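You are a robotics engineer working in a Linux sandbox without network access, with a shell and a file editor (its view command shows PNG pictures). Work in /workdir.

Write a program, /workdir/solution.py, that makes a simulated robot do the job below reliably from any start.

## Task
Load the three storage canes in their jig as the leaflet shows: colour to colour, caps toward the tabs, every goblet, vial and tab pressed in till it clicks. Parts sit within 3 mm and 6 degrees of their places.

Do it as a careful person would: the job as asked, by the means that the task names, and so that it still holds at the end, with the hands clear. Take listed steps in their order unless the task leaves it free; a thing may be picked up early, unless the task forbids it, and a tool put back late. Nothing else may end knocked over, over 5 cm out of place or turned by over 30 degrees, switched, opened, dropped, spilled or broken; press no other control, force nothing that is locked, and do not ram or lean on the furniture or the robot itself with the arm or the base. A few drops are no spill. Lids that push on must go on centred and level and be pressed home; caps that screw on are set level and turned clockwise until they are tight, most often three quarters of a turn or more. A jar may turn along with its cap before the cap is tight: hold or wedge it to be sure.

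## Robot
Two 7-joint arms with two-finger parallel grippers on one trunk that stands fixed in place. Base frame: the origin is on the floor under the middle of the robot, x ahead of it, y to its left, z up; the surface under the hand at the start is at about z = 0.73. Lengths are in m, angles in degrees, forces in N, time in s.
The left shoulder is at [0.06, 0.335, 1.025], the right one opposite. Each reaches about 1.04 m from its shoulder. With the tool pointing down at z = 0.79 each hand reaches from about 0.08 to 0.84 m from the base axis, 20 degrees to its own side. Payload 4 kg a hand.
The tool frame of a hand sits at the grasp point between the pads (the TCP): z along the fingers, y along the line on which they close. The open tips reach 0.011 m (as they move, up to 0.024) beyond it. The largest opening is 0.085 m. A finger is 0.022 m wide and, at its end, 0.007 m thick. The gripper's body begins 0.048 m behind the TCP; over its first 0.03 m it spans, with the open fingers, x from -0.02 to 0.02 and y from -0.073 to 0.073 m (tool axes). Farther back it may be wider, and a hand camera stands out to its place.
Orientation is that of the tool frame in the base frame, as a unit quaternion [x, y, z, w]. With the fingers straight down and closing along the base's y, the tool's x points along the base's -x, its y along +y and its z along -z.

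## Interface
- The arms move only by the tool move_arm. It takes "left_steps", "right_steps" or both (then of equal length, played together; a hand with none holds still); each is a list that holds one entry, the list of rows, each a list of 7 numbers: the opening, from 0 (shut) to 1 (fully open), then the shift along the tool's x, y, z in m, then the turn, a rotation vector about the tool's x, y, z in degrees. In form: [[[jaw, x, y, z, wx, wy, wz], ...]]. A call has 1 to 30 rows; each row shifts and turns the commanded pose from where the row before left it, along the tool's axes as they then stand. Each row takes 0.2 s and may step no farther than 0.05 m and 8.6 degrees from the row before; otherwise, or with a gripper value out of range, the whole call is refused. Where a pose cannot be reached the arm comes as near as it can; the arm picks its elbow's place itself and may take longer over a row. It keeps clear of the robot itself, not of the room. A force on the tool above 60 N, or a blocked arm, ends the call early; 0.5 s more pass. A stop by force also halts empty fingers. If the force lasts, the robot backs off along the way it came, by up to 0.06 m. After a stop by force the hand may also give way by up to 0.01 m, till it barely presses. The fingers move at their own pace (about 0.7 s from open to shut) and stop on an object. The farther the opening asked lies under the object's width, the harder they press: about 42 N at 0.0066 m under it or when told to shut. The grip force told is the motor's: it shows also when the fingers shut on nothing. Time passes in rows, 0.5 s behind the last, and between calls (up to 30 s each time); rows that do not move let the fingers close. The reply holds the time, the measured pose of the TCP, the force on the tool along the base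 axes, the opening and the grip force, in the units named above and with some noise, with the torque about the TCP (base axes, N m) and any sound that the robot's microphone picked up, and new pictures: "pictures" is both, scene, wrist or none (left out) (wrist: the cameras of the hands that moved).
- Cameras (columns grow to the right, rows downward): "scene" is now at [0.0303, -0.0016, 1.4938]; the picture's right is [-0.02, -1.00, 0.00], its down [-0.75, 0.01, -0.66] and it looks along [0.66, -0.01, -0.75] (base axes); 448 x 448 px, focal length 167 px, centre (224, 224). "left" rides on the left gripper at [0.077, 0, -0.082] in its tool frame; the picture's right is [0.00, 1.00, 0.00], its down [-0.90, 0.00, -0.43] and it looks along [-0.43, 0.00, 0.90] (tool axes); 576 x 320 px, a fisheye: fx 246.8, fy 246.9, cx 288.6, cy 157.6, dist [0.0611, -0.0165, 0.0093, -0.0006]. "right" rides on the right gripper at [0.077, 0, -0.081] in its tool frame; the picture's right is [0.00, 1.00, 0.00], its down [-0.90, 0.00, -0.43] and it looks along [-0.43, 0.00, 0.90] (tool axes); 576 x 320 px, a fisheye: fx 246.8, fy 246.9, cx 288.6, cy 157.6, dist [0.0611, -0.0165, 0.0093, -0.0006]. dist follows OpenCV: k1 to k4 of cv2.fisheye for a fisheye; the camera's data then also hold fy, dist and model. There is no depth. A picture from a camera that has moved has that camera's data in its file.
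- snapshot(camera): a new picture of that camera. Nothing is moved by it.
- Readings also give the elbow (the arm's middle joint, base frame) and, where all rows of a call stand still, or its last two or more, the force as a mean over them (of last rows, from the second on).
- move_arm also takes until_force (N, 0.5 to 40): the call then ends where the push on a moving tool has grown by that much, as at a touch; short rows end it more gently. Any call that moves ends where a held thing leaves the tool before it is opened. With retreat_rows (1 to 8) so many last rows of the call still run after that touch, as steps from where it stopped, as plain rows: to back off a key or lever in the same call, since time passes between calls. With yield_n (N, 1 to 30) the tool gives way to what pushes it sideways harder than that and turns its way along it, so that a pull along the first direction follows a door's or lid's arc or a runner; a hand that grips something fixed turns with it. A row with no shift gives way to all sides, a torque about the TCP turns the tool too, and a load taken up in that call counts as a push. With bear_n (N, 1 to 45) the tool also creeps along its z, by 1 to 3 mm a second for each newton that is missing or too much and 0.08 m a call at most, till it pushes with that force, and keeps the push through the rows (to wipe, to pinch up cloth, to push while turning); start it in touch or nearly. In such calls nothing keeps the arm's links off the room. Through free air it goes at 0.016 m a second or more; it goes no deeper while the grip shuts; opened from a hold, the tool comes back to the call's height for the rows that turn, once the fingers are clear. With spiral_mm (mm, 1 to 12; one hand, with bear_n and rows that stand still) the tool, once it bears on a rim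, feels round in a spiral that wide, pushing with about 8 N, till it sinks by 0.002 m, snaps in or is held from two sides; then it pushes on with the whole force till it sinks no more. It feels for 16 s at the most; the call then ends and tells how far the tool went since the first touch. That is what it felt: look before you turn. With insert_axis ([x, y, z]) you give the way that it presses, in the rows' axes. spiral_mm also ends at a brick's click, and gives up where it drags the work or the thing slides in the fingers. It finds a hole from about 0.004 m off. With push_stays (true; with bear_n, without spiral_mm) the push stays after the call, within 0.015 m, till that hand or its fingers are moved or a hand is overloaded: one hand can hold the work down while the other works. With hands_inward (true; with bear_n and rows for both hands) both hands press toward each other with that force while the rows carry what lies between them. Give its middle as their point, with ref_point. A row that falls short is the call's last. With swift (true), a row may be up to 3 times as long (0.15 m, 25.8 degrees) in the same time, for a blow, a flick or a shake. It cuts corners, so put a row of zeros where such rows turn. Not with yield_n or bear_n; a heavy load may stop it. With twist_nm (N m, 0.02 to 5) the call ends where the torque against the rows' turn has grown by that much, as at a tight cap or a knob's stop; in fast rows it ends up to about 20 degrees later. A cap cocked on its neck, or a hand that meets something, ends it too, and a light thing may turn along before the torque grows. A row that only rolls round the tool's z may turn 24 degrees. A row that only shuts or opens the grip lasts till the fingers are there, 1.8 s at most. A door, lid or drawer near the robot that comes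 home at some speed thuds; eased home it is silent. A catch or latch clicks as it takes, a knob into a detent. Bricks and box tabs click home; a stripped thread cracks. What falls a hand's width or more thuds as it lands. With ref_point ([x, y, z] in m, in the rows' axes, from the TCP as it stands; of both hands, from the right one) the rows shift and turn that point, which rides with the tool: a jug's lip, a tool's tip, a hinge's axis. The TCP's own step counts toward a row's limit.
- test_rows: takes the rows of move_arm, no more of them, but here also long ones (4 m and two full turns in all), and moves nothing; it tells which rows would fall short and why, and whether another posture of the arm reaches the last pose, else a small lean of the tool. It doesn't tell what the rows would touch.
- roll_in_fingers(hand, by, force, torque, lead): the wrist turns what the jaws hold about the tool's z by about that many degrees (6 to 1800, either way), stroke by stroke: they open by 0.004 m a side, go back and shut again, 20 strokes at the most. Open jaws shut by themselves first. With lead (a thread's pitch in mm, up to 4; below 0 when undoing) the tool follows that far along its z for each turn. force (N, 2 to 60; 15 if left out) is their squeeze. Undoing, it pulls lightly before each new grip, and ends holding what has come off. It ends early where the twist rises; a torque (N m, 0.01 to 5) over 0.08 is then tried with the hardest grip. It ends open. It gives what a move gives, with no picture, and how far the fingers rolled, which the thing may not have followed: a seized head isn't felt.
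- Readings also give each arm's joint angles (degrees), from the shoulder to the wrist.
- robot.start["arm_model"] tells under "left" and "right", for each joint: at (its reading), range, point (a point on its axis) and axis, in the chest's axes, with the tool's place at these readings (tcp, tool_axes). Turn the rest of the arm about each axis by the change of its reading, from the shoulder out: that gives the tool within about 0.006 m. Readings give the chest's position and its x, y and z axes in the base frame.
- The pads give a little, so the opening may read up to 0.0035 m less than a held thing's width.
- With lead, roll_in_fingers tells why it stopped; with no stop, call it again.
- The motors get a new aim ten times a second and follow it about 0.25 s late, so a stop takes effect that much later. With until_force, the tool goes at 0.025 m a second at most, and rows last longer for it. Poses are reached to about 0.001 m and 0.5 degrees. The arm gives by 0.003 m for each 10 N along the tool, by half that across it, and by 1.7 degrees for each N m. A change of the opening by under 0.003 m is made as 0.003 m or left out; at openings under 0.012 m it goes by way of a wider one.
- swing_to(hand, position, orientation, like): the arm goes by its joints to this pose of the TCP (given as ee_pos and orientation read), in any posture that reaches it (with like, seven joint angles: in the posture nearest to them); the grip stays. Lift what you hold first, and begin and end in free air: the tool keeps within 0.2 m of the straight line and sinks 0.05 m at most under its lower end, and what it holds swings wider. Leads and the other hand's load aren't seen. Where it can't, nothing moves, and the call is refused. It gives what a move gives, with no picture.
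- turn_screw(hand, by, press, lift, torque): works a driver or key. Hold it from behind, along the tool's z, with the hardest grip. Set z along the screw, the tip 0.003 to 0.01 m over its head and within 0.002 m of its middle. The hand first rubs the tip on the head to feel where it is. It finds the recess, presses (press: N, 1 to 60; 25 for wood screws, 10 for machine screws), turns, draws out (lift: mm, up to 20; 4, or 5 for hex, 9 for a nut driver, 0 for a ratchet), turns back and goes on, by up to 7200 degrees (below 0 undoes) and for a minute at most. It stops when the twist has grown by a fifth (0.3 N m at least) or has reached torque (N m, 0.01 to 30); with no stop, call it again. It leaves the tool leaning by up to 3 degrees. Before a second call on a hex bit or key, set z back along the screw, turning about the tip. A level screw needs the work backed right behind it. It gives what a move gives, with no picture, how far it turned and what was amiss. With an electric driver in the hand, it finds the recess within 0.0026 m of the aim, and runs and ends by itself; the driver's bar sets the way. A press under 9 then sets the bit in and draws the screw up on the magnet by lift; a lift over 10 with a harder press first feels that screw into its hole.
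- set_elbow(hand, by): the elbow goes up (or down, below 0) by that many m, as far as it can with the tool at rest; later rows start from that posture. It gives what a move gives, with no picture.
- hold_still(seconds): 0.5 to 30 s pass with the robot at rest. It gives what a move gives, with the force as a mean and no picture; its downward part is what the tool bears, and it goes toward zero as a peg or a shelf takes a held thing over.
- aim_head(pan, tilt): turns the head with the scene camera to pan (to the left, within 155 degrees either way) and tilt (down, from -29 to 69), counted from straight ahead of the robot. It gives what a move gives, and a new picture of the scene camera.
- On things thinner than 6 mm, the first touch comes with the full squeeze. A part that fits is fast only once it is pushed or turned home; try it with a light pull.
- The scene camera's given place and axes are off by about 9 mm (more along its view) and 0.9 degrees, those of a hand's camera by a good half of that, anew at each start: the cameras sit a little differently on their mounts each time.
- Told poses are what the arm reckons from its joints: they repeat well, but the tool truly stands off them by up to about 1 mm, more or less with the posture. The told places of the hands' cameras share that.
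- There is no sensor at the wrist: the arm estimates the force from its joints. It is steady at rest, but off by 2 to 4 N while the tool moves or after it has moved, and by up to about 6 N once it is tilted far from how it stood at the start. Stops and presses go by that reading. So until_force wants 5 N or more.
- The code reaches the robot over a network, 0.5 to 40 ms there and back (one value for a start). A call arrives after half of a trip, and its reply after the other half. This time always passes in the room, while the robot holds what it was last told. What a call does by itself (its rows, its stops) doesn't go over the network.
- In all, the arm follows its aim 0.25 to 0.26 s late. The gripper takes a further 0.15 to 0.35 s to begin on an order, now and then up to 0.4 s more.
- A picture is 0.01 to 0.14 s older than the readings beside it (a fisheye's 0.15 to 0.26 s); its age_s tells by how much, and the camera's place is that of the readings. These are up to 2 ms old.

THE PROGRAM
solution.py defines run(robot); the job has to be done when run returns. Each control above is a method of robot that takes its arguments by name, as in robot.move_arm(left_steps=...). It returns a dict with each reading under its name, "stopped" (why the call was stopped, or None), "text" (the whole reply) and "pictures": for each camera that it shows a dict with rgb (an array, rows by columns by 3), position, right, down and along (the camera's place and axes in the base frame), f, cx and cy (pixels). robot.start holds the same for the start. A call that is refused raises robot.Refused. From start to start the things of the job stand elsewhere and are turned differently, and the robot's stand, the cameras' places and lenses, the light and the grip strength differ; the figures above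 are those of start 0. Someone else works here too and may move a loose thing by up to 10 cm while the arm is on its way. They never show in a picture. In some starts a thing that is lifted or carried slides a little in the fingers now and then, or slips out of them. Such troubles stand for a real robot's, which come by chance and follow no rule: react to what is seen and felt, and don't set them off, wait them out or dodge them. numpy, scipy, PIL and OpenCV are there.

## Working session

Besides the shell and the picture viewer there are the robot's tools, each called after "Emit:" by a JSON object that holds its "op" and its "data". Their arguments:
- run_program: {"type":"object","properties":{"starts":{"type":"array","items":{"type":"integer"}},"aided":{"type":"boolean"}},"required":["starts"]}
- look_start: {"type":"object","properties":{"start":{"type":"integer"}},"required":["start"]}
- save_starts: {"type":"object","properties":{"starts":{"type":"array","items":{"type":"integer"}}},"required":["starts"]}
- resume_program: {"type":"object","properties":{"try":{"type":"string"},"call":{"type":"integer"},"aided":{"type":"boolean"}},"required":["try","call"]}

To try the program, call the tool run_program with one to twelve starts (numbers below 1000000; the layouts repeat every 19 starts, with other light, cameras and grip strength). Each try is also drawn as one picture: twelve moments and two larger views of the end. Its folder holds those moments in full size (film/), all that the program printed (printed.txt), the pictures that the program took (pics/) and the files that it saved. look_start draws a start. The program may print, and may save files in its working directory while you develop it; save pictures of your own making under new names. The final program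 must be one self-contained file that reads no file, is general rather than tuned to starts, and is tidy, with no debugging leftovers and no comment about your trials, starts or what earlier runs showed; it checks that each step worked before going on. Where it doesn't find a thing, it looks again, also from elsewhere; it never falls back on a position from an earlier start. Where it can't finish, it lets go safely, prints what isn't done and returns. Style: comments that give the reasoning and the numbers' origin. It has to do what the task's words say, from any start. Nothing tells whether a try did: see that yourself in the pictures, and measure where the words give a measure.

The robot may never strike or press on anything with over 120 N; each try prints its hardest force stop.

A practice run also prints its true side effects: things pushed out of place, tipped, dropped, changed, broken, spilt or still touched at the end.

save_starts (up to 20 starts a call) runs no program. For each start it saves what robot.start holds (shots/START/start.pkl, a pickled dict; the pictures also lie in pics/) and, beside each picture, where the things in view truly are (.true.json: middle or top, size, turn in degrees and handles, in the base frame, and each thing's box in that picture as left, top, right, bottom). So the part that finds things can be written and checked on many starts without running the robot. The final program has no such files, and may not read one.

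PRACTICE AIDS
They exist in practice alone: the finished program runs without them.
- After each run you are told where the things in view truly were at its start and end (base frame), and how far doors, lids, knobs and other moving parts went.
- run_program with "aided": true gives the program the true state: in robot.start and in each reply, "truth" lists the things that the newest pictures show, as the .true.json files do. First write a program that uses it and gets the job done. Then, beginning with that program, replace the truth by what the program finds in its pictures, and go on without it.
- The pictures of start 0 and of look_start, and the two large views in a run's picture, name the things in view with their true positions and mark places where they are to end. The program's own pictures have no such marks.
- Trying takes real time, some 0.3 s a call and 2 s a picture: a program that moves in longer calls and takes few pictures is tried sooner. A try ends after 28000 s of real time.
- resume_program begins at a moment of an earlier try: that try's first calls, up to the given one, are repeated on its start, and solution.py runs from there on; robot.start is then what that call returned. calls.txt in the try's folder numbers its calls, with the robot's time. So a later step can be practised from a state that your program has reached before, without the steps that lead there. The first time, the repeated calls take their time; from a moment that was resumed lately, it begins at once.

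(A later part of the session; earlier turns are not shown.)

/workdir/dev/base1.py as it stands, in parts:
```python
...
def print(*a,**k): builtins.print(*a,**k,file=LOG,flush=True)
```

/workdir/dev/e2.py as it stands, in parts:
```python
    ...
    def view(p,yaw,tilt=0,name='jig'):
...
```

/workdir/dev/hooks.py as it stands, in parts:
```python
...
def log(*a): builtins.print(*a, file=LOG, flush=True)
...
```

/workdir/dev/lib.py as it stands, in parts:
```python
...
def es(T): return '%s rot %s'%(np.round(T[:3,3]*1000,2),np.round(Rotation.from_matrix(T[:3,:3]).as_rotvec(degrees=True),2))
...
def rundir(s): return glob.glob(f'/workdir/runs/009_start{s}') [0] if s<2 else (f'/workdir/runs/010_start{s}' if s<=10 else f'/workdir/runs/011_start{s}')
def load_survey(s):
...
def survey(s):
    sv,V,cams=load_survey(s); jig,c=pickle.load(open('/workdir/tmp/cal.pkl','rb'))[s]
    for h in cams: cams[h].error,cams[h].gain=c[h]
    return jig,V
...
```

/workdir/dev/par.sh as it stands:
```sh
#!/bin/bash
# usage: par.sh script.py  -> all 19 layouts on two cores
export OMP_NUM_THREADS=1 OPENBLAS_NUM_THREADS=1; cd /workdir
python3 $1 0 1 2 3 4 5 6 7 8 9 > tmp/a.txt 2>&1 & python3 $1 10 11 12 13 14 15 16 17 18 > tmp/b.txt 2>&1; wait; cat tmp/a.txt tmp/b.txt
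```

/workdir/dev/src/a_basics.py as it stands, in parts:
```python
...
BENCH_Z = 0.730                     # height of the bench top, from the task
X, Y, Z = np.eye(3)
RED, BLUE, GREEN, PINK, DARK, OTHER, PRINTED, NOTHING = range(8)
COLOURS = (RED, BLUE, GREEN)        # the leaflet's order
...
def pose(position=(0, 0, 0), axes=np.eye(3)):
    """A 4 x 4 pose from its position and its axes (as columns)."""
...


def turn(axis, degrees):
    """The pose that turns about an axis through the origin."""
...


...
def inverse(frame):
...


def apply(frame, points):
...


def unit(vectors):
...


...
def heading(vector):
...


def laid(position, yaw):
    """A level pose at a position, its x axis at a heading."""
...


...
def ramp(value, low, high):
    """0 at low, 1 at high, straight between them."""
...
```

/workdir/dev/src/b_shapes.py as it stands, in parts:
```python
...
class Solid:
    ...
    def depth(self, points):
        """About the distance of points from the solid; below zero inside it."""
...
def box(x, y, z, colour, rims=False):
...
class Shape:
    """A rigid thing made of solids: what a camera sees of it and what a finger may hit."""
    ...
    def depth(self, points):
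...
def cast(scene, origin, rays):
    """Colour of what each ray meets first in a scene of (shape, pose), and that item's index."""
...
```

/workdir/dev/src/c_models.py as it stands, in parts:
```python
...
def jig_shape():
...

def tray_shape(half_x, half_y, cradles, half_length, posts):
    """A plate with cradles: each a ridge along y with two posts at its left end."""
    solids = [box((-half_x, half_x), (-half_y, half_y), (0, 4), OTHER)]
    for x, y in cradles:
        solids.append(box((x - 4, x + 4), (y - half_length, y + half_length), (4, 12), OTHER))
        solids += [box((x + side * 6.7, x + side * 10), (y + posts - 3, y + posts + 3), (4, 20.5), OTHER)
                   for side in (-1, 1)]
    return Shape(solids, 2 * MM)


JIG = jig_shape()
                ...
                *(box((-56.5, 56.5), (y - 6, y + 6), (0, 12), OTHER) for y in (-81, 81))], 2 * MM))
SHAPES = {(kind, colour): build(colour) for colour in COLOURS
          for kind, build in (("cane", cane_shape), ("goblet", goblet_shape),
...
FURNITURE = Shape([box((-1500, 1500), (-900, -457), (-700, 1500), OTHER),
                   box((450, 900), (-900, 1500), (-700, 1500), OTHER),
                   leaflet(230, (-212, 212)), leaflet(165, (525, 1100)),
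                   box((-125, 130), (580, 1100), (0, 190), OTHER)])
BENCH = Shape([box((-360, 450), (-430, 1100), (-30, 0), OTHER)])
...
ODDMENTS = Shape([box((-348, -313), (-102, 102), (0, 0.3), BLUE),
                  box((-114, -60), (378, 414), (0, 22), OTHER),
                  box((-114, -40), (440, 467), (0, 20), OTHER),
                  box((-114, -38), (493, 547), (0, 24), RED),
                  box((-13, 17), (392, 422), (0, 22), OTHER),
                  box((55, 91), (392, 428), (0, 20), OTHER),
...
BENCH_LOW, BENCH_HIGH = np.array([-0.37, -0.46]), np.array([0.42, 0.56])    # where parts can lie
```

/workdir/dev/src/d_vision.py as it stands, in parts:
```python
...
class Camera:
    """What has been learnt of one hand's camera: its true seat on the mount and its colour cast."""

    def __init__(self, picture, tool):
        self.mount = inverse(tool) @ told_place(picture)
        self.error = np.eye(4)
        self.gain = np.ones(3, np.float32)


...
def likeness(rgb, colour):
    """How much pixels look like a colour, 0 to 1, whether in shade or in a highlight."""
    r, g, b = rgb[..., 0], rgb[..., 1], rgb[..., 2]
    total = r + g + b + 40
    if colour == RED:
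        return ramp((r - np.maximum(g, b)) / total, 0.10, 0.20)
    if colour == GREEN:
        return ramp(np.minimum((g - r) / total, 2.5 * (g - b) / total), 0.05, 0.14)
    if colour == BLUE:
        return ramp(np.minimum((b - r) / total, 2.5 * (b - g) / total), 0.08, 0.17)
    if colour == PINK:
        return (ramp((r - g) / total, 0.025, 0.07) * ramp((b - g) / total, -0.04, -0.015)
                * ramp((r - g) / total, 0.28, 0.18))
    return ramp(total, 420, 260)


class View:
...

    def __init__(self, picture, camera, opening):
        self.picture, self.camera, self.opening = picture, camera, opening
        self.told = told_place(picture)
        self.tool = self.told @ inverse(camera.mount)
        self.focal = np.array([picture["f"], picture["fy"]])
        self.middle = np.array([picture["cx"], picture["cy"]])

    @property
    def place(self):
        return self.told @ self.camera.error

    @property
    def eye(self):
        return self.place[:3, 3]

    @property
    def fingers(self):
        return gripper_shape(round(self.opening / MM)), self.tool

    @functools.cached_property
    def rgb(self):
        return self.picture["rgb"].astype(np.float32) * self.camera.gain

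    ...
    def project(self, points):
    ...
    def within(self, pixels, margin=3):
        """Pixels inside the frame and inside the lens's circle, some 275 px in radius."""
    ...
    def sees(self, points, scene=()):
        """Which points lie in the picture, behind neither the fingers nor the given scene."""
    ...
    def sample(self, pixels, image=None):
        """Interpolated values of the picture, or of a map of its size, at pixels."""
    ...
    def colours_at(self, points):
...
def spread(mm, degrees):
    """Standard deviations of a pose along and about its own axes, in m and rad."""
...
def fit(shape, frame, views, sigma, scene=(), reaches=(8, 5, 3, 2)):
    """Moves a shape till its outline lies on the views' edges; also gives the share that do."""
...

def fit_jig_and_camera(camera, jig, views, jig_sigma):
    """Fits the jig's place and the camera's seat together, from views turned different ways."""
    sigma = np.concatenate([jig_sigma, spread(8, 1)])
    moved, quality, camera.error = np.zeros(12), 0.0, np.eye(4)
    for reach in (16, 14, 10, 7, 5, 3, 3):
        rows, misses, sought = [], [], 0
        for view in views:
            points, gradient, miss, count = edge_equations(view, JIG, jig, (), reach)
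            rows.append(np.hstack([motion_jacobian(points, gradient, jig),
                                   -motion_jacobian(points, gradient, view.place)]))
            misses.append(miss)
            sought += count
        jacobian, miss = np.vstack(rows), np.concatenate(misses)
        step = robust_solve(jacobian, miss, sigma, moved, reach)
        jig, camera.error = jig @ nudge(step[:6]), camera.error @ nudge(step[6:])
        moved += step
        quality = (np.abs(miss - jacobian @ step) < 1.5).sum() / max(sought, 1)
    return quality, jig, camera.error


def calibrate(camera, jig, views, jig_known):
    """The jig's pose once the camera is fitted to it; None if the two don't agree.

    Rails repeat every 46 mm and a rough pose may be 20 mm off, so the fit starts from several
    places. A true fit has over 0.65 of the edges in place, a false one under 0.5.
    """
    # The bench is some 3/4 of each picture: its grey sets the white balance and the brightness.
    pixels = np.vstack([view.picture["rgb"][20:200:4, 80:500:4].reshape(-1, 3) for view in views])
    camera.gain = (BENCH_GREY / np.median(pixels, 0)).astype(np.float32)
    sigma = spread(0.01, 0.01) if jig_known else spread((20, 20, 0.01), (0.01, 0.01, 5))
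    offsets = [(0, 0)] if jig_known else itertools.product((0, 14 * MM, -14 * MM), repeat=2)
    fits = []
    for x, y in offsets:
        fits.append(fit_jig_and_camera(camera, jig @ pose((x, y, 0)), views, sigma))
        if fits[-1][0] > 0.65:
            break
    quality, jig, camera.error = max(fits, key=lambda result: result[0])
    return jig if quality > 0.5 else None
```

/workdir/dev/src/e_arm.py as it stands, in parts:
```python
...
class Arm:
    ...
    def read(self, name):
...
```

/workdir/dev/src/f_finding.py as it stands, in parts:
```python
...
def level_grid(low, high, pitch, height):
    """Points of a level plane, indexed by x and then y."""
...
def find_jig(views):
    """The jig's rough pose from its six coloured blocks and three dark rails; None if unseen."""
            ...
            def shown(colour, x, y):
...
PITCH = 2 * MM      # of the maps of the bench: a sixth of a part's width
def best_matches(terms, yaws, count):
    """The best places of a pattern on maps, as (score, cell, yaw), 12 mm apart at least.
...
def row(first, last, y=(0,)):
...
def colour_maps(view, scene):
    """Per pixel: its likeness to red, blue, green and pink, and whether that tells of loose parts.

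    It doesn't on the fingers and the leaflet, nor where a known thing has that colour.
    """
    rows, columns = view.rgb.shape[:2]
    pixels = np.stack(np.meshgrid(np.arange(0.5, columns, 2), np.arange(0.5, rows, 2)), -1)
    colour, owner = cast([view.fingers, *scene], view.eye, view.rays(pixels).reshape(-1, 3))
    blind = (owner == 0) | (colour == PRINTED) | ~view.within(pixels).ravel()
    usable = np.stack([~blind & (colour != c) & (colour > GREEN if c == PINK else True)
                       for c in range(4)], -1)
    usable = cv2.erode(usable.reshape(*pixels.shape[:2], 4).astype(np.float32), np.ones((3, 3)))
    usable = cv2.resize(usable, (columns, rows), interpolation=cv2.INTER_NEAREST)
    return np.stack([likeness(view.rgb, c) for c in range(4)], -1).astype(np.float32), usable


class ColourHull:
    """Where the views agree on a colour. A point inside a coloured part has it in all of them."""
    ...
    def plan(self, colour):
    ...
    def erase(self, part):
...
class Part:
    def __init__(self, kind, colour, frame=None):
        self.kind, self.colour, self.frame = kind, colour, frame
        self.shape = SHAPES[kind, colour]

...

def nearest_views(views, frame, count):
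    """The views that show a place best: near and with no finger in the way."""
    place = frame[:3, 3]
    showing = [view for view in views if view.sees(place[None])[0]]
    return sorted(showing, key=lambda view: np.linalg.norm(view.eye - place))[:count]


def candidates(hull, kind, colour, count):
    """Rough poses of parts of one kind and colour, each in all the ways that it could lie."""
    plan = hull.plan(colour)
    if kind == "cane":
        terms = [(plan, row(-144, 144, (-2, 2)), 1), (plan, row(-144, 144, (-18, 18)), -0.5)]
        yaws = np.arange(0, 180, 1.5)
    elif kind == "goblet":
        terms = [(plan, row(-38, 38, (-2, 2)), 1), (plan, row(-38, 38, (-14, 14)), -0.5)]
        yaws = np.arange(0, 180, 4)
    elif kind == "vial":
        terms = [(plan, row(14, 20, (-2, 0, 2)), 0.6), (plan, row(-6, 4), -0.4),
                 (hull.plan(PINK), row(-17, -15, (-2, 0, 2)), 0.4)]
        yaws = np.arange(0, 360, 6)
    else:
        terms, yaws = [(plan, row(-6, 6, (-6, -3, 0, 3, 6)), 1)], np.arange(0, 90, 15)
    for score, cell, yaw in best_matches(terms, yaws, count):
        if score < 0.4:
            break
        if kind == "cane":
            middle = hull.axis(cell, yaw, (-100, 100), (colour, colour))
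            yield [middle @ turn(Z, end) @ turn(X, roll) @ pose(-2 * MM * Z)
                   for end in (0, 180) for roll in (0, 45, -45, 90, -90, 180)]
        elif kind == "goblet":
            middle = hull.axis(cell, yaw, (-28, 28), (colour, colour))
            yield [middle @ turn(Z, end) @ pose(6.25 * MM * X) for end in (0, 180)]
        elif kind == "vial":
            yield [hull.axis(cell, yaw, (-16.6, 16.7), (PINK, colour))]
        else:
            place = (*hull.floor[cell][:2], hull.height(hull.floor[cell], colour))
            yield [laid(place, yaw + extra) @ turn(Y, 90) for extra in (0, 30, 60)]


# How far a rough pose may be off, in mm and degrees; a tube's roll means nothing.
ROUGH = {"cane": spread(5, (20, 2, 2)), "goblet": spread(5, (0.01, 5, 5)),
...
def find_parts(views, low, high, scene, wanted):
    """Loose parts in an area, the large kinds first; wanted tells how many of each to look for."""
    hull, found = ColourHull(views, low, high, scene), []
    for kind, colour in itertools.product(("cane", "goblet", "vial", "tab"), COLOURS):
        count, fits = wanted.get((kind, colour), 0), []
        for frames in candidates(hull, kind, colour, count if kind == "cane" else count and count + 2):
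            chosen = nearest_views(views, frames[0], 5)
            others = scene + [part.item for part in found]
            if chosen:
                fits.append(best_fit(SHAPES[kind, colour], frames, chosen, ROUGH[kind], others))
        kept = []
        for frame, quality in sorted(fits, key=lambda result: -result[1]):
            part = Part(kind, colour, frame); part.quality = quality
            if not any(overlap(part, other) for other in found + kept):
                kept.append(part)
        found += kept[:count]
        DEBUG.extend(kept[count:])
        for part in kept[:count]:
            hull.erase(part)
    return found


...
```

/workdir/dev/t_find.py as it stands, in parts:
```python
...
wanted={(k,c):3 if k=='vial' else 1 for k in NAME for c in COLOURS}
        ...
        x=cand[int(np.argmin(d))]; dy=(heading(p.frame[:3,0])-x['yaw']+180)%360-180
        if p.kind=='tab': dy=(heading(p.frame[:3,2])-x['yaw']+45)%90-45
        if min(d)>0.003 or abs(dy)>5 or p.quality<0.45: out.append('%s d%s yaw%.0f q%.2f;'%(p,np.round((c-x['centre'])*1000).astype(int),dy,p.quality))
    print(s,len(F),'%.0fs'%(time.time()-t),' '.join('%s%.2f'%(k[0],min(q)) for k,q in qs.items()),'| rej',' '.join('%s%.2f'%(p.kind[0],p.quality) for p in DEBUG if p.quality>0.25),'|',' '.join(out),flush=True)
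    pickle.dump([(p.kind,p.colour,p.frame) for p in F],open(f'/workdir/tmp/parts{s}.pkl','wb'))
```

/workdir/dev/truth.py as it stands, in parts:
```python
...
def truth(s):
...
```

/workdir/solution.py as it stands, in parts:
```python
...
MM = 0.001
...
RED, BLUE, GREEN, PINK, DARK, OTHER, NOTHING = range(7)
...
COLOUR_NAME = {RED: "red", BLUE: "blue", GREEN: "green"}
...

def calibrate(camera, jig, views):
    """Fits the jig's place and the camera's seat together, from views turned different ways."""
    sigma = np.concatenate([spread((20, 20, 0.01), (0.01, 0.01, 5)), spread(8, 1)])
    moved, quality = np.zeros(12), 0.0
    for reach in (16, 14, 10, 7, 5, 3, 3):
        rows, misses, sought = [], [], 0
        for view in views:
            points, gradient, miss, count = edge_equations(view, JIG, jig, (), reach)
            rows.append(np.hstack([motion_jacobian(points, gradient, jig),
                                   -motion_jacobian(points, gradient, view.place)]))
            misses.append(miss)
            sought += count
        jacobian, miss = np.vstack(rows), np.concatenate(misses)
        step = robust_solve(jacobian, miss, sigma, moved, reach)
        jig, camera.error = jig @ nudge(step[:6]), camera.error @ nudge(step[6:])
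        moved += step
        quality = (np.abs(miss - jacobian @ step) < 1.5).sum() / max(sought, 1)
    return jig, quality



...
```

View /workdir/tmp/m.png

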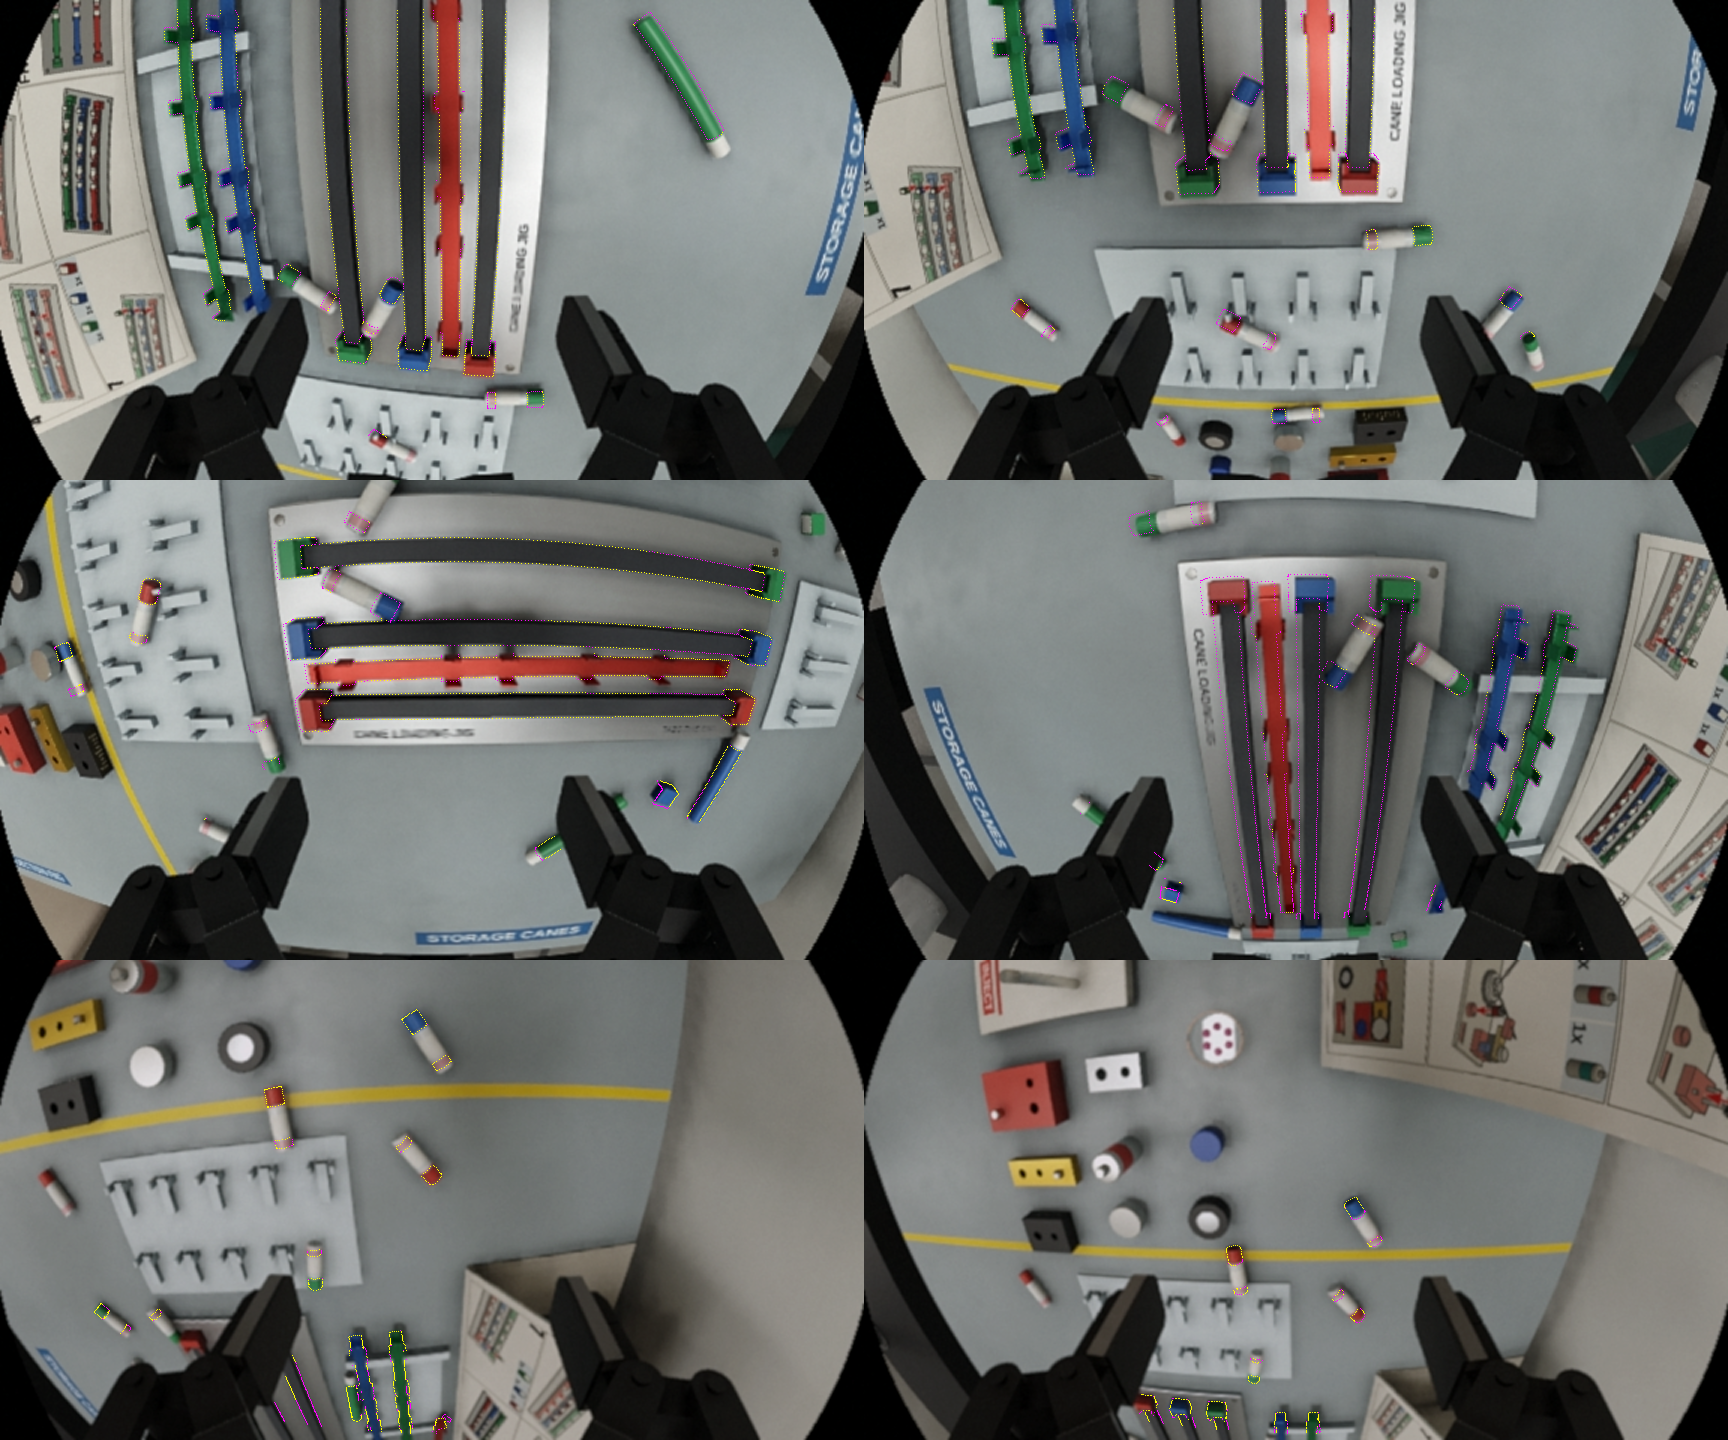

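```bash
cd /workdir && cat > tmp/t.py <<'EOF'
exec(open('/workdir/dev/lib.py').read())
for s in (15,0,1,14):
    jig,V=survey(s); cam=V[0].camera
    L=V[:4]
    q,j,e=fit_jig_and_camera(cam,jig,L,spread((20,20,.01),(.01,.01,5)))
    print(s,'free',round(q,2),es(inverse(jig)@j),es(e))
    for v in L:
        f,q=fit(JIG,j,[v],spread((5,5,.01),(.01,.01,2))); print('    ',es(inverse(jig)@f),round(q,2),v.picture.get('age_s'))
print(open(rundir(15)+'/log.txt').read()[:1500])
jig,V=survey(5); o=pose(jig[:3,3]); scene=[(FURNITURE,o),(BENCH,o),(ODDMENTS,o),(JIG,jig)]
c=np.array([0.467,0.17]); h=ColourHull(V,c-0.03,c+0.03,scene)
print((h.plan(RED)[::2,::2]*9.9).astype(int)); print((h.plan(PINK)[::2,::2]*9.9).astype(int))
EOF
python3 tmp/t.py
```

```text
15 free 0.71 [-0.3   2.15  0.  ] rot [ 0.   -0.    0.27] [ 3.01  0.66 -0.27] rot [-0.67 -0.23  0.33]
     [-0.05  2.18  0.  ] rot [ 0.   -0.    0.32] 0.83 0.223
     [-0.52  2.14  0.  ] rot [ 0.   -0.    0.25] 0.76 0.23
     [-0.03  2.13 -0.  ] rot [ 0.   -0.    0.27] 0.73 0.222
     [-0.39  2.12 -0.  ] rot [ 0.   -0.    0.24] 0.43 0.223
0 free 0.72 [-0.99 -0.15 -0.  ] rot [ 0.   -0.    0.04] [ 3.58  3.25 -3.57] rot [-0.02  0.6  -0.  ]
     [-1.2  -0.16 -0.  ] rot [ 0.   -0.    0.03] 0.76 0.186
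     [-1.07 -0.03 -0.  ] rot [ 0.  -0.   0.1] 0.72 0.189
     [-0.87 -0.13 -0.  ] rot [ 0.   -0.    0.05] 0.66 0.194
     [-0.87 -0.2   0.  ] rot [0.   0.   0.01] 0.57 0.206
1 free 0.71 [0.23 0.18 0.  ] rot [ 0.   -0.    0.02] [-0.98  1.31 -3.71] rot [-0.17 -0.44  0.14]
     [ 0.29  0.21 -0.  ] rot [ 0.   -0.    0.06] 0.79 0.184
     [0.16 0.51 0.  ] rot [ 0.   -0.    0.17] 0.66 0.178
     [ 0.36  0.2  -0.  ] rot [ 0.   -0.    0.02] 0.62 0.171
     [0.16 0.12 0.  ] rot [ 0.   -0.   -0.05] 0.51 0.16
14 free 0.77 [ 1.15  0.19 -0.  ] rot [-0.   -0.   -0.21] [ -2.98  -1.09 -10.96] rot [ 0.39 -0.01  0.22]
     [ 1.13  0.17 -0.  ] rot [-0.   -0.   -0.25] 0.8 0.209
     [ 0.87  0.29 -0.  ] rot [-0.   -0.   -0.16] 0.71 0.205
     [1.19 0.22 0.  ] rot [-0.   -0.   -0.19] 0.75 0.235
     [ 1.2   0.18 -0.  ] rot [-0.   -0.   -0.21] 0.65 0.212
   #1 swing r t8 [ 380.2 -369.9 1049.9] F [-0.5, 1.4, -0.9] w 0.0851  
   #2 swing l t13 [628.8 -52.2 866.1] F [-0.5, -2.7, 1.3] w 0.0851  
   #3 move_ l t14 [628.4 -52.5 866.5] F [-0.58, -2.59, 1.21] w 0.0851  
   #4 snap 0
   #5 swing l t15 [647.8  63.9 868.2] F [0.9, -2.0, 1.5] w 0.0851  
   #6 move_ l t16 [647.6  63.2 867.8] F [0.72, -2.25, 1.28] w 0.0851  
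   #7 snap 1
   #8 swing l t22 [630.7 -23.7 867.8] F [-0.4, -1.2, 0.2] w 0.0851  
   #9 move_ l t22 [630.8 -23.7 867.9] F [-0.32, -1.18, 0.22] w 0.0851  
   #10 snap 2
   #11 swing l t27 [648.   -1.6 867.6] F [-0.2, 0.8, 0.2] w 0.0851  
   #12 move_ l t28 [648.1  -1.6 867.6] F [-0.17, 0.82, 0.26] w 0.0851  
   #13 snap 3
cal 4
left [ 659.1 -100.6  730. ] ypr [-89.8  -0.    0. ] 0.7087608524072613 [ 3.02  0.34 -0.32] rot [-0.76 -0.23  0.33]
   #14 swing l t30 [756.8 101.  919.1] F [-1.0, -0.7, 0.3] w 0.0851  
   #15 move_ l t32 [756.7 102.4 918.2] F [-0.94, -0.86, 0.09] w 0.0851  
   #16 snap 4
   #17 swing l t34 [784.3 240.  918.5] F [-0.1, -1.4, 0.9] w 0.0851  
   #18 move_ l t35 [784.4 240.  918.7] F [-0.08, -1.57, 0.89] w 0.0851  
   #19 snap 5
   #20 swing l t37 [755.8 369.1 917.9] F [1.2, -3.4, 0.9] w 0.0851  
   #21 move_ l t38 [755.7 370.3 918.3] F [1.27, -3.39, 0.99] w 0.0851  
   #22 snap 6
   #23 swing l t41 [488.1 372.1 918.4] F [-0.7, 0.4, -1.0] w 0.0851  
   #24 move_ l t42 [487.8 372.2 918.1] F [-0.57, 0.1, -1.04] w 0.0851  
   #25 snap 7
   #26 swing l t44 [488.  231.7 918.1] F [-0.6, -1.2, 1.2] w 0.0851
[[0 0 0 0 0 0 0 0 0 0 0 0 0 0 0]
 [0 0 0 0 0 0 0 0 0 0 0 0 0 0 0]
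 [0 0 0 0 0 0 0 0 0 0 0 0 0 0 0]
 [0 0 0 0 0 0 0 0 0 0 0 0 0 0 0]
 [0 0 0 0 0 0 0 0 0 0 2 2 1 1 2]
 [0 0 0 0 0 0 0 0 0 1 6 7 9 4 3]
 [0 0 0 0 0 0 0 0 0 4 6 8 9 6 5]
 [0 0 0 0 0 0 0 0 0 2 5 9 9 5 2]
 [0 0 0 0 0 0 0 1 2 2 2 4 2 2 1]
 [0 0 0 0 0 0 1 2 2 2 0 1 2 2 1]
 [0 0 0 0 0 1 2 2 1 0 0 0 1 2 1]
 [0 0 0 0 0 1 1 1 0 0 0 0 1 1 1]
 [0 0 0 0 0 0 1 0 0 0 0 0 1 1 1]
 [0 0 0 0 0 0 0 0 0 0 0 0 0 1 1]
 [0 0 0 0 0 0 0 0 0 0 0 0 0 1 1]]
[[0 0 0 0 0 0 0 0 0 0 0 0 0 0 0]
 [0 0 0 0 0 0 0 0 0 0 0 0 0 0 0]
 [0 0 0 0 0 0 0 0 0 0 0 0 0 0 0]
 [0 0 0 0 0 0 0 0 0 1 2 2 1 1 2]
 [0 0 0 0 0 0 0 0 0 1 2 3 6 2 1]
 [0 0 0 0 0 0 0 0 1 4 5 4 3 3 3]
 [0 0 0 0 0 0 0 0 1 4 5 2 2 6 2]
 [0 0 0 0 0 0 0 0 1 2 7 4 3 7 4]
 [0 0 1 3 1 1 1 1 1 1 4 6 3 3 1]
 [0 0 2 5 2 2 2 2 1 1 1 1 1 2 1]
 [0 0 1 3 7 2 2 2 1 1 0 1 1 1 1]
 [0 0 0 1 4 1 1 1 0 0 0 0 1 1 2]
 [0 0 0 0 1 1 1 0 0 0 0 0 0 0 1]
 [0 0 0 0 1 0 0 0 0 0 0 0 0 0 0]
 [0 0 0 0 1 0 0 0 0 0 0 0 0 0 0]]
```

```bash
cd /workdir && cat > dev/sub.py <<'EOF'
def sub(p,a,b):
    p='/workdir/dev/'+p; s=open(p).read(); assert s.count(a)==1,(p,s.count(a),a); open(p,'w').write(s.replace(a,b))
EOF
python3 - <<'EOF'
exec(open('/workdir/dev/sub.py').read())
sub('src/d_vision.py','''    """What has been learnt of one hand's camera: its true seat on the mount and its colour cast."""
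''','''    """What has been learnt of one hand's camera: its true seat on the mount and its colour cast.

    The two arms reckon the same place up to 2 mm apart; base turns this arm's poses into common ones.
    """
''')
sub('src/d_vision.py','''        self.error = np.eye(4)
        self.gain''','''        self.base, self.error = np.eye(4), np.eye(4)
        self.gain''')
sub('src/d_vision.py','''        self.tool = self.told @ inverse(camera.mount)
''','')
sub('src/d_vision.py','''    @property
    def place(self):
        return self.told @ self.camera.error
''','''    @property
    def tool(self):
        return self.camera.base @ self.told @ inverse(self.camera.mount)

    @property
    def place(self):
        return self.camera.base @ self.told @ self.camera.error
''')
sub('src/d_vision.py','def fit_jig_and_camera(camera, jig, views, jig_sigma):','def fit_jig_and_camera(camera, jig, views):')
sub('src/d_vision.py','np.concatenate([jig_sigma, spread(8, 1)])','np.concatenate([spread((20, 20, 0.01), (0.01, 0.01, 5)), spread(8, 1)])')
sub('src/d_vision.py','def calibrate(camera, jig, views, jig_known):','def calibrate(camera, jig, views):')
sub('src/d_vision.py','''    sigma = spread(0.01, 0.01) if jig_known else spread((20, 20, 0.01), (0.01, 0.01, 5))
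    offsets = [(0, 0)] if jig_known else itertools.product((0, 14 * MM, -14 * MM), repeat=2)
    fits = []
    for x, y in offsets:
        fits.append(fit_jig_and_camera(camera, jig @ pose((x, y, 0)), views, sigma))''','''    fits = []
    for x, y in itertools.product((0, 14 * MM, -14 * MM), repeat=2):
        fits.append(fit_jig_and_camera(camera, jig @ pose((x, y, 0)), views))''')
sub('src/f_finding.py','''    return np.stack([likeness(view.rgb, c) for c in range(4)], -1).astype(np.float32), usable''','''    shown = np.stack([likeness(view.rgb, c) for c in range(4)], -1).astype(np.float32)
    shown[..., PINK] *= 1 - cv2.dilate(shown[..., RED].copy(), np.ones((3, 3)))     # blurred red looks pink
    return shown, usable''')
sub('src/f_finding.py','count and count + 2','count and count + 4')
sub('lib.py','cams[h].error,cams[h].gain=c[h]','cams[h].error,cams[h].gain,cams[h].base=c[h]')
EOF
cat > dev/t_cal.py <<'EOF'
exec(open('/workdir/dev/lib.py').read())
out={}
for s in range(19):
    t=time.time(); sv,V,cams=load_survey(s)
    j0=find_jig(sv)
    jig=calibrate(cams['right'],j0,[v for v in V if v.name=='cal' and v.hand=='right'])
    j2=calibrate(cams['left'],jig,[v for v in V if v.name=='cal' and v.hand=='left'])
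    cams['left'].base=jig@inverse(j2)
    out[s]=(jig,{h:(c.error,c.gain,c.base) for h,c in cams.items()})
pickle.dump(out,open('/workdir/tmp/cal.pkl','wb'))
EOF
python3 dev/t_cal.py
cat > tmp/t.py <<'EOF'
exec(open('/workdir/dev/lib.py').read())
def parts(s): return [Part(*p) for p in pickle.load(open(f'/workdir/tmp/parts{s}.pkl','rb'))]
def capness(frame,views):
    out=[]
    for v in views:
        mid=apply(frame,np.array([39,41,43])[:,None]*MM*X)
        side=unit(np.cross(frame[:3,0],mid-v.eye))
        P=mid[:,None]+np.arange(-9,9.1,1)[:,None]*MM*side[:,None]
        if not v.sees(P).all(): continue
        rgb=v.colours_at(P); I=rgb.min(-1).mean(0)
        c=I[6:13].max(); out.append((c-max(I[:6].min(),I[13:].min()))/c)
    return np.mean(out) if out else 0
for s in range(19):
    jig,V=survey(s); T=truth(s); line=[]
    for p in parts(s):
        if p.kind!='goblet': continue
        x=[t for t in T if t['name']==COLOUR_NAME[p.colour]+' straw goblet'][0]
        fr=p.frame; flip=pose(-6.25*MM*X)@turn(Z,180)@pose(6.25*MM*X)
        if abs((heading(fr[:3,0])-x['yaw']+180)%360-180)>90: fr=fr@flip
        vs=nearest_views(V,fr,5)
        line.append('%.2f/%.2f'%(capness(fr,vs),capness(fr@flip,vs)))
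    print(s,*line,end=' | ')
EOF
python3 tmp/t.py
```

```text
0 0.41/-0.02 0.23/0.02 0.41/0.01 | 1 0.32/0.03 0.46/-0.02 0.36/-0.01 | 2 0.42/-0.04 0.25/0.02 0.53/-0.03 | 3 0.30/-0.03 0.33/-0.04 0.20/-0.03 | 4 0.31/-0.01 0.35/-0.02 0.33/-0.03 | 5 0.29/-0.05 0.29/0.04 0.62/-0.01 | 6 0.39/-0.03 0.43/-0.04 0.17/0.03 | 7 0.36/-0.04 0.17/-0.00 0.38/-0.02 | 8 0.19/-0.01 0.37/0.02 0.11/-0.03 | 9 0.40/-0.01 0.38/-0.06 0.40/-0.06 | 10 0.25/-0.02 0.33/-0.01 0.36/-0.04 | 11 0.38/-0.05 0.42/-0.05 0.38/-0.03 | 12 0.14/0.07 0.34/-0.08 0.15/-0.01 | 13 0.36/-0.02 0.33/-0.04 0.22/-0.04 | 14 0.36/-0.02 0.39/-0.02 0.37/-0.03 | 15 0.42/-0.07 0.41/-0.02 0.31/-0.04 | 16 0.41/-0.04 0.44/-0.04 0.42/-0.05 | 17 0.42/-0.04 0.36/-0.03 0.41/-0.07 | 18 0.35/-0.06 0.31/-0.01 0.21/-0.09 | 
```

```bash
cd /workdir && python3 - <<'EOF'
exec(open('/workdir/dev/sub.py').read())
sub('src/a_basics.py','RED, BLUE, GREEN, PINK, DARK, OTHER, PRINTED, NOTHING = range(8)','RED, BLUE, GREEN, PINK, DARK, PALE, OTHER, PRINTED, NOTHING = range(9)')
sub('src/d_vision.py','''    return ramp(total, 420, 260)
''','''    if colour == PALE:      # the trays, half again as bright as the bench, on a row of pixels
        return ramp(total / total.max(-1, keepdims=True), 0.76, 0.92)
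    return ramp(total, 420, 260)
''')
s=open('/workdir/dev/src/c_models.py').read()
i=s.index('def tray_shape'); j=s.index('SHAPES = {')
s=s[:i]+'''def pale_topped(x, y, z):
    """A block of a tray: its top is pale and its sides lie in shade."""
    return [box(x, y, (z[0], z[1] - 0.1), OTHER), box(x, y, (z[1] - 0.1, z[1]), PALE, rims=True)]


def tray_shape(half_x, half_y, cradles, half_length, posts):
    """A plate with cradles: each a ridge along y with two posts at its left end."""
    solids = pale_topped((-half_x, half_x), (-half_y, half_y), (0, 4))
    for x, y in cradles:
        solids += pale_topped((x - 4, x + 4), (y - half_length, y + half_length), (4, 12))
        solids += [box((x + side * 6.7, x + side * 10), (y + posts - 3, y + posts + 3), (4, 20.5), OTHER)
                   for side in (-1, 1)]
    return Shape(solids, 2 * MM)


JIG = jig_shape()
# The vials' tray, the goblets' tray and the canes' rack stand loose and are only in the way.
TRAYS = (tray_shape(108, 70, [(x, 36) for x in range(-88, 89, 44)]
                    + [(x, -36) for x in range(-88, 45, 44)], 16, 12.5),
         tray_shape(64, 62, [(-44, 0), (0, 0), (44, 0)], 36, 32),
         Shape(pale_topped((-50, 50), (-75, 75), (0, 4)) + pale_topped((-56.5, 56.5), (75, 87), (0, 12))
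               + pale_topped((-56.5, 56.5), (-87, -75), (0, 12)), 2 * MM))
'''+s[j:]
open('/workdir/dev/src/c_models.py','w').write(s)

s=open('/workdir/dev/src/f_finding.py').read()
i=s.index('def nearest_views')
s=s[:i]+'''def nearest_views(views, frame, count):
    """The views that show a place best: near and with no finger in the way."""
    place = frame[:3, 3]
    showing = [view for view in views if view.sees(place[None])[0]]
    return sorted(showing, key=lambda view: np.linalg.norm(view.eye - place))[:count]


def cap_cue(part, frame, views, scene):
    """How much a goblet's cap end shows a white cylinder: a bright crest between darker flanks."""
    contrasts = []
    for view in views:
        crest = apply(frame, np.outer((39, 41, 43), MM * X))
        across = unit(np.cross(frame[:3, 0], crest - view.eye))
        points = crest[:, None] + np.arange(-9, 10)[:, None] * MM * across[:, None]
        if view.sees(points).all():
            white = view.colours_at(points).min(-1).mean(0)
            contrasts.append(1 - max(white[:6].min(), white[13:].min()) / (white[6:13].max() + 1))
    return 2 * np.mean(contrasts) if contrasts else 0.0


def label_cue(part, frame, views, scene):
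    """How much less colour a tab's label face has than its other faces; unseen faces count little."""
    patch = np.array(list(itertools.product((-3, 0, 3), repeat=2)))
    paleness = []
    for axis, sign in itertools.product((2, 0, 1), (1, -1)):
        points = apply(frame, np.insert(patch, axis, sign * (6, 8, 8.5)[axis], 1) * MM)
        total, weight = 0.05, 0.25
        for view in views:
            facing = sign * frame[:3, axis] @ unit(view.eye - points[4])
            if facing > 0.15:
                seen = view.sees(points, scene) * facing
                total += seen @ (1 - likeness(view.colours_at(points), part.colour))
                weight += seen.sum()
        paleness.append(total / weight)
    return 0.5 * (paleness[0] - max(paleness[1:]))


CUES = {"goblet": cap_cue, "tab": label_cue}
END_FOR_END = pose(-6.25 * MM * X) @ turn(Z, 180) @ pose(6.25 * MM * X)     # about a goblet's colour
# The twelve ways in which a tab can fill a near cube.
TAB_WAYS = [face @ turn(Z, quarter) for quarter in (0, 90)
            for face in (np.eye(4), turn(X, 180), turn(X, 90), turn(X, -90), turn(Y, 90), turn(Y, -90))]
# How far a rough pose may be off, in mm and degrees; a tube's roll means nothing.
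ROUGH = {"cane": spread(5, (20, 2, 2)), "goblet": spread(5, (0.01, 5, 5)),
         "vial": spread(4, (0.01, 8, 10)), "tab": spread(4, 10)}


def best_fit(part, frames, views, scene):
    """The best fit from several rough poses, with its quality; only the likelier are carried through."""
    def ranked(frames, views, *reaches):
        fits = [fit(part.shape, frame, views, ROUGH[part.kind], scene, *reaches) for frame in frames]
        cue = CUES.get(part.kind, lambda *_: 0) if len(fits) > 1 else lambda *_: 0
        return sorted(fits, key=lambda result: -result[1] - cue(part, result[0], views, scene))

    if len(frames) > 4:
        frames = [frame for frame, _ in ranked(frames, views[:4], (6, 3))[:4]]
    return ranked(frames, views)[0]


def candidates(hull, kind, colour, count):
    """Rough poses of parts of one kind and colour, each in all the ways that it could lie."""
    plan = hull.plan(colour)
    if kind == "cane":
        terms = [(plan, row(-144, 144, (-2, 2)), 1), (plan, row(-144, 144, (-18, 18)), -0.5)]
        yaws = np.arange(0, 180, 1.5)
    elif kind == "goblet":
        terms = [(plan, row(-38, 38, (-2, 2)), 1), (plan, row(-38, 38, (-14, 14)), -0.5)]
        yaws = np.arange(0, 180, 4)
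    elif kind == "vial":
        terms = [(plan, row(14, 20, (-2, 0, 2)), 0.6), (plan, row(-6, 4), -0.4),
                 (hull.plan(PINK), row(-17, -15, (-2, 0, 2)), 0.5)]
        yaws = np.arange(0, 360, 6)
    else:
        terms, yaws = [(plan, row(-6, 6, (-6, -3, 0, 3, 6)), 1)], np.arange(0, 90, 15)
    for score, cell, yaw in best_matches(terms, yaws, count):
        if score < 0.4:
            break
        if kind == "cane":
            middle = hull.axis(cell, yaw, (-100, 100), (colour, colour))
            yield [middle @ turn(Z, end) @ pose(2 * MM * Z) @ turn(X, roll) @ pose(-5 * MM * Z)
                   for end in (0, 180) for roll in (0, 45, -45, 90, -90, 180)]
        elif kind == "goblet":
            middle = hull.axis(cell, yaw, (-28, 28), (colour, colour)) @ pose(6.25 * MM * X)
            yield [middle, middle @ END_FOR_END]
        elif kind == "vial":
            yield [hull.axis(cell, yaw, (-16.6, 16.7), (PINK, colour))]
        else:
            place = (*hull.floor[cell][:2], hull.height(hull.floor[cell], colour))
            yield [laid(place, yaw + extra) @ turn(Y, 90) for extra in (0, 30, 60)]


def overlap(part, other):
    """Whether two parts would run through each other."""
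    local = apply(inverse(other.frame) @ part.frame, part.shape.skin)
    return (other.shape.depth(local) < 0).mean() > 0.08


def find_parts(views, low, high, scene, wanted):
    """Loose parts in an area, the large kinds first; wanted tells how many of each to look for."""
    hull, found = ColourHull(views, low, high, scene), []
    for kind, colour in itertools.product(KINDS, COLOURS):
        count, fitted = wanted.get((kind, colour), 0), []
        for frames in candidates(hull, kind, colour, count if kind == "cane" else count and count + 4):
            part, chosen = Part(kind, colour), nearest_views(views, frames[0], 5)
            if chosen:
                others = scene + [other.item for other in found]
                part.frame, part.quality = best_fit(part, frames, chosen, others)
                if kind == "tab" and part.quality > 0.3:
                    ways = [part.frame @ way for way in TAB_WAYS]
                    part.frame, part.quality = best_fit(part, ways, chosen, others)
                fitted.append(part)
        for part in sorted(fitted, key=lambda part: -part.quality):
            if count and part.quality > TRUE_FIT and not any(overlap(part, other) for other in found):
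                found.append(part)
                hull.erase(part)
                count -= 1
    return found


def find_trays(views, low, high, scene):
    """The trays that stand in an area, as (shape, pose): pale tops with darker rims round them."""
    trays = []
    for shape, height in zip(TRAYS, (4, 4, 12)):
        grid = level_grid(low, high, PITCH, BENCH_Z + height * MM)
        total, weight = np.zeros(grid.shape[:2]), np.full(grid.shape[:2], 1e-3)
        for view in views:
            pixels = view.project(grid)
            bright = np.log(view.rgb.sum(-1) + 40)
            relief = np.clip(bright - cv2.GaussianBlur(bright, (0, 0), 6), -0.12, 0.12)
            near = view.within(pixels, 12) * (0.25 / np.linalg.norm(grid - view.eye, axis=-1)) ** 4
            total, weight = total + near * view.sample(pixels, relief), weight + near
        relief = (total / weight).astype(np.float32)
        for other, frame in scene + trays:
            if other is not BENCH:
                relief[other.depth(apply(inverse(frame), grid - (height - 1) * MM * Z)) < 4 * MM] = 0
        inside, outside = [], []
        for top in shape.solids:
            if top.colour == PALE and abs(top.centre[2] / MM - height) < 1:
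                points, _, first, second, _ = Shape([top], 4 * MM).edge_samples
                upper = (first + second)[:, 2] > 0.5
                outward = (first + second)[upper, :2]
                inside += list(points[upper, :2] / MM - 3 * outward)
                outside += list(points[upper, :2] / MM + 3 * outward)
        fits = [fit(shape, laid((*grid[cell][:2], BENCH_Z), yaw),
                    nearest_views(views, pose(grid[cell]), 6), TRAY_SPREAD, scene + trays)
                for _, cell, yaw in best_matches([(relief, inside, 1), (relief, outside, -1)],
                                                 np.arange(-44, 45, 2), 2)]
        frame, quality = max(fits, key=lambda result: result[1])
        DEBUG.append(quality)
        if quality > 0.3:
            trays.append((shape, frame))
    return trays


TRAY_SPREAD = spread((5, 5, 0.01), (0.01, 0.01, 3))
TRUE_FIT = 0.4      # true fits have 0.55 to 0.9 of their edges in place, chance ones under 0.4
KINDS = ("cane", "goblet", "vial", "tab")
DEBUG = []
'''
s=s.replace("self.kind, self.colour, self.frame = kind, colour, frame","self.kind, self.colour, self.frame, self.quality = kind, colour, frame, 0.0")
open('/workdir/dev/src/f_finding.py','w').write(s)
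sub('t_find.py',"    T=truth(s);","    t1=time.time(); TR=find_trays(V,jig[:2,3]+BENCH_LOW,jig[:2,3]+BENCH_HIGH,scene+[p.item for p in F]); pickle.dump([(TRAYS.index(a),b) for a,b in TR],open(f'/workdir/tmp/trays{s}.pkl','wb'))\n    T=truth(s);")
sub('t_find.py',"'%.0fs'%(time.time()-t)","'%.0f+%.0fs'%(t1-t,time.time()-t1)")
sub('t_find.py',"'| rej',' '.join('%s%.2f'%(p.kind[0],p.quality) for p in DEBUG if p.quality>0.25)","'| trays',np.round(DEBUG,2)")
sub('t_find.py',"x['yaw']+45)%90-45","x['yaw'])%360-180")
sub('t_find.py',"abs(dy)>5 or","abs(dy)>5 or (p.kind=='tab' and abs(p.frame[2,0])<0.99) or")
EOF
dev/par.sh dev/t_find.py | sed 's/\[green [a-z]*? \[[^]]*\] q\(0.[6-9].\)\]/+/g'
```

```text
Still running in the background as job /tmp/bash_jobs.1000/2a1711ed4502 (pid 3632).
```

```bash
cat /tmp/bash_jobs.1000/2a1711ed4502/stdout /tmp/bash_jobs.1000/2a1711ed4502/stderr
```

```text
0 18 47+20s c0.84 g0.87 v0.82 t0.72 | trays [0.77 0.79 0.77] | + blue tab d[-1  0  0] yaw-116 q0.72; +
1 18 42+19s c0.82 g0.81 v0.74 t0.78 | trays [0.74 0.83 0.71] | + red tab d[ 1 -1 -2] yaw92 q0.81; +
2 18 38+18s c0.84 g0.85 v0.82 t0.83 | trays [0.77 0.84 0.75] | + blue tab d[0 0 0] yaw1 q0.84; +
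3 18 43+23s c0.79 g0.74 v0.72 t0.76 | trays [0.72 0.83 0.73] | + +
4 18 42+17s c0.79 g0.81 v0.76 t0.77 | trays [0.78 0.83 0.84] | + blue tab d[-1 -1 -2] yaw-3 q0.83; +
5 18 40+21s c0.86 g0.84 v0.77 t0.84 | trays [0.8  0.86 0.8 ] | + +
6 18 42+19s c0.85 g0.86 v0.78 t0.89 | trays [0.77 0.81 0.82] | + +
7 18 37+19s c0.82 g0.80 v0.76 t0.80 | trays [0.78 0.83 0.8 ] | + +
8 18 41+19s c0.85 g0.83 v0.78 t0.83 | trays [0.78 0.84 0.76] | + blue tab d[-1  0 -1] yaw-90 q0.86; +
9 18 44+18s c0.82 g0.86 v0.78 t0.78 | trays [0.77 0.84 0.77] | + blue tab d[-1  1 -1] yaw-90 q0.89; +
10 18 43+19s c0.78 g0.87 v0.77 t0.83 | trays [0.79 0.81 0.82] | + +
11 18 42+19s c0.83 g0.89 v0.80 t0.81 | trays [0.77 0.86 0.82] | + blue tab d[0 0 0] yaw-2 q0.86; +
12 18 46+18s c0.80 g0.81 v0.81 t0.77 | trays [0.79 0.82 0.84] | green goblet d[ 9 10  0] yaw179 q0.85; + red tab d[ 2  0 -1] yaw-174 q0.83; +
13 18 42+22s c0.79 g0.73 v0.78 t0.71 | trays [0.79 0.81 0.73] | + blue tab d[1 1 1] yaw-1 q0.80; +
14 18 44+16s c0.83 g0.86 v0.80 t0.82 | trays [0.77 0.82 0.81] | + blue tab d[ 0  1 -2] yaw-171 q0.89; +
15 18 52+19s c0.81 g0.85 v0.70 t0.78 | trays [0.73 0.82 0.79] | + blue tab d[ 0 -1  1] yaw-1 q0.79; +
16 18 43+20s c0.83 g0.91 v0.70 t0.83 | trays [0.78 0.83 0.83] | + +
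17 18 42+19s c0.84 g0.80 v0.78 t0.86 | trays [0.78 0.82 0.78] | + red tab d[ 0  0 -2] yaw89 q0.88; +
18 18 41+22s c0.80 g0.86 v0.75 t0.80 | trays [0.79 0.84 0.86] | + red tab d[ 0 -1 -1] yaw1 q0.88; blue tab d[0 0 0] yaw-80 q0.80; +
```

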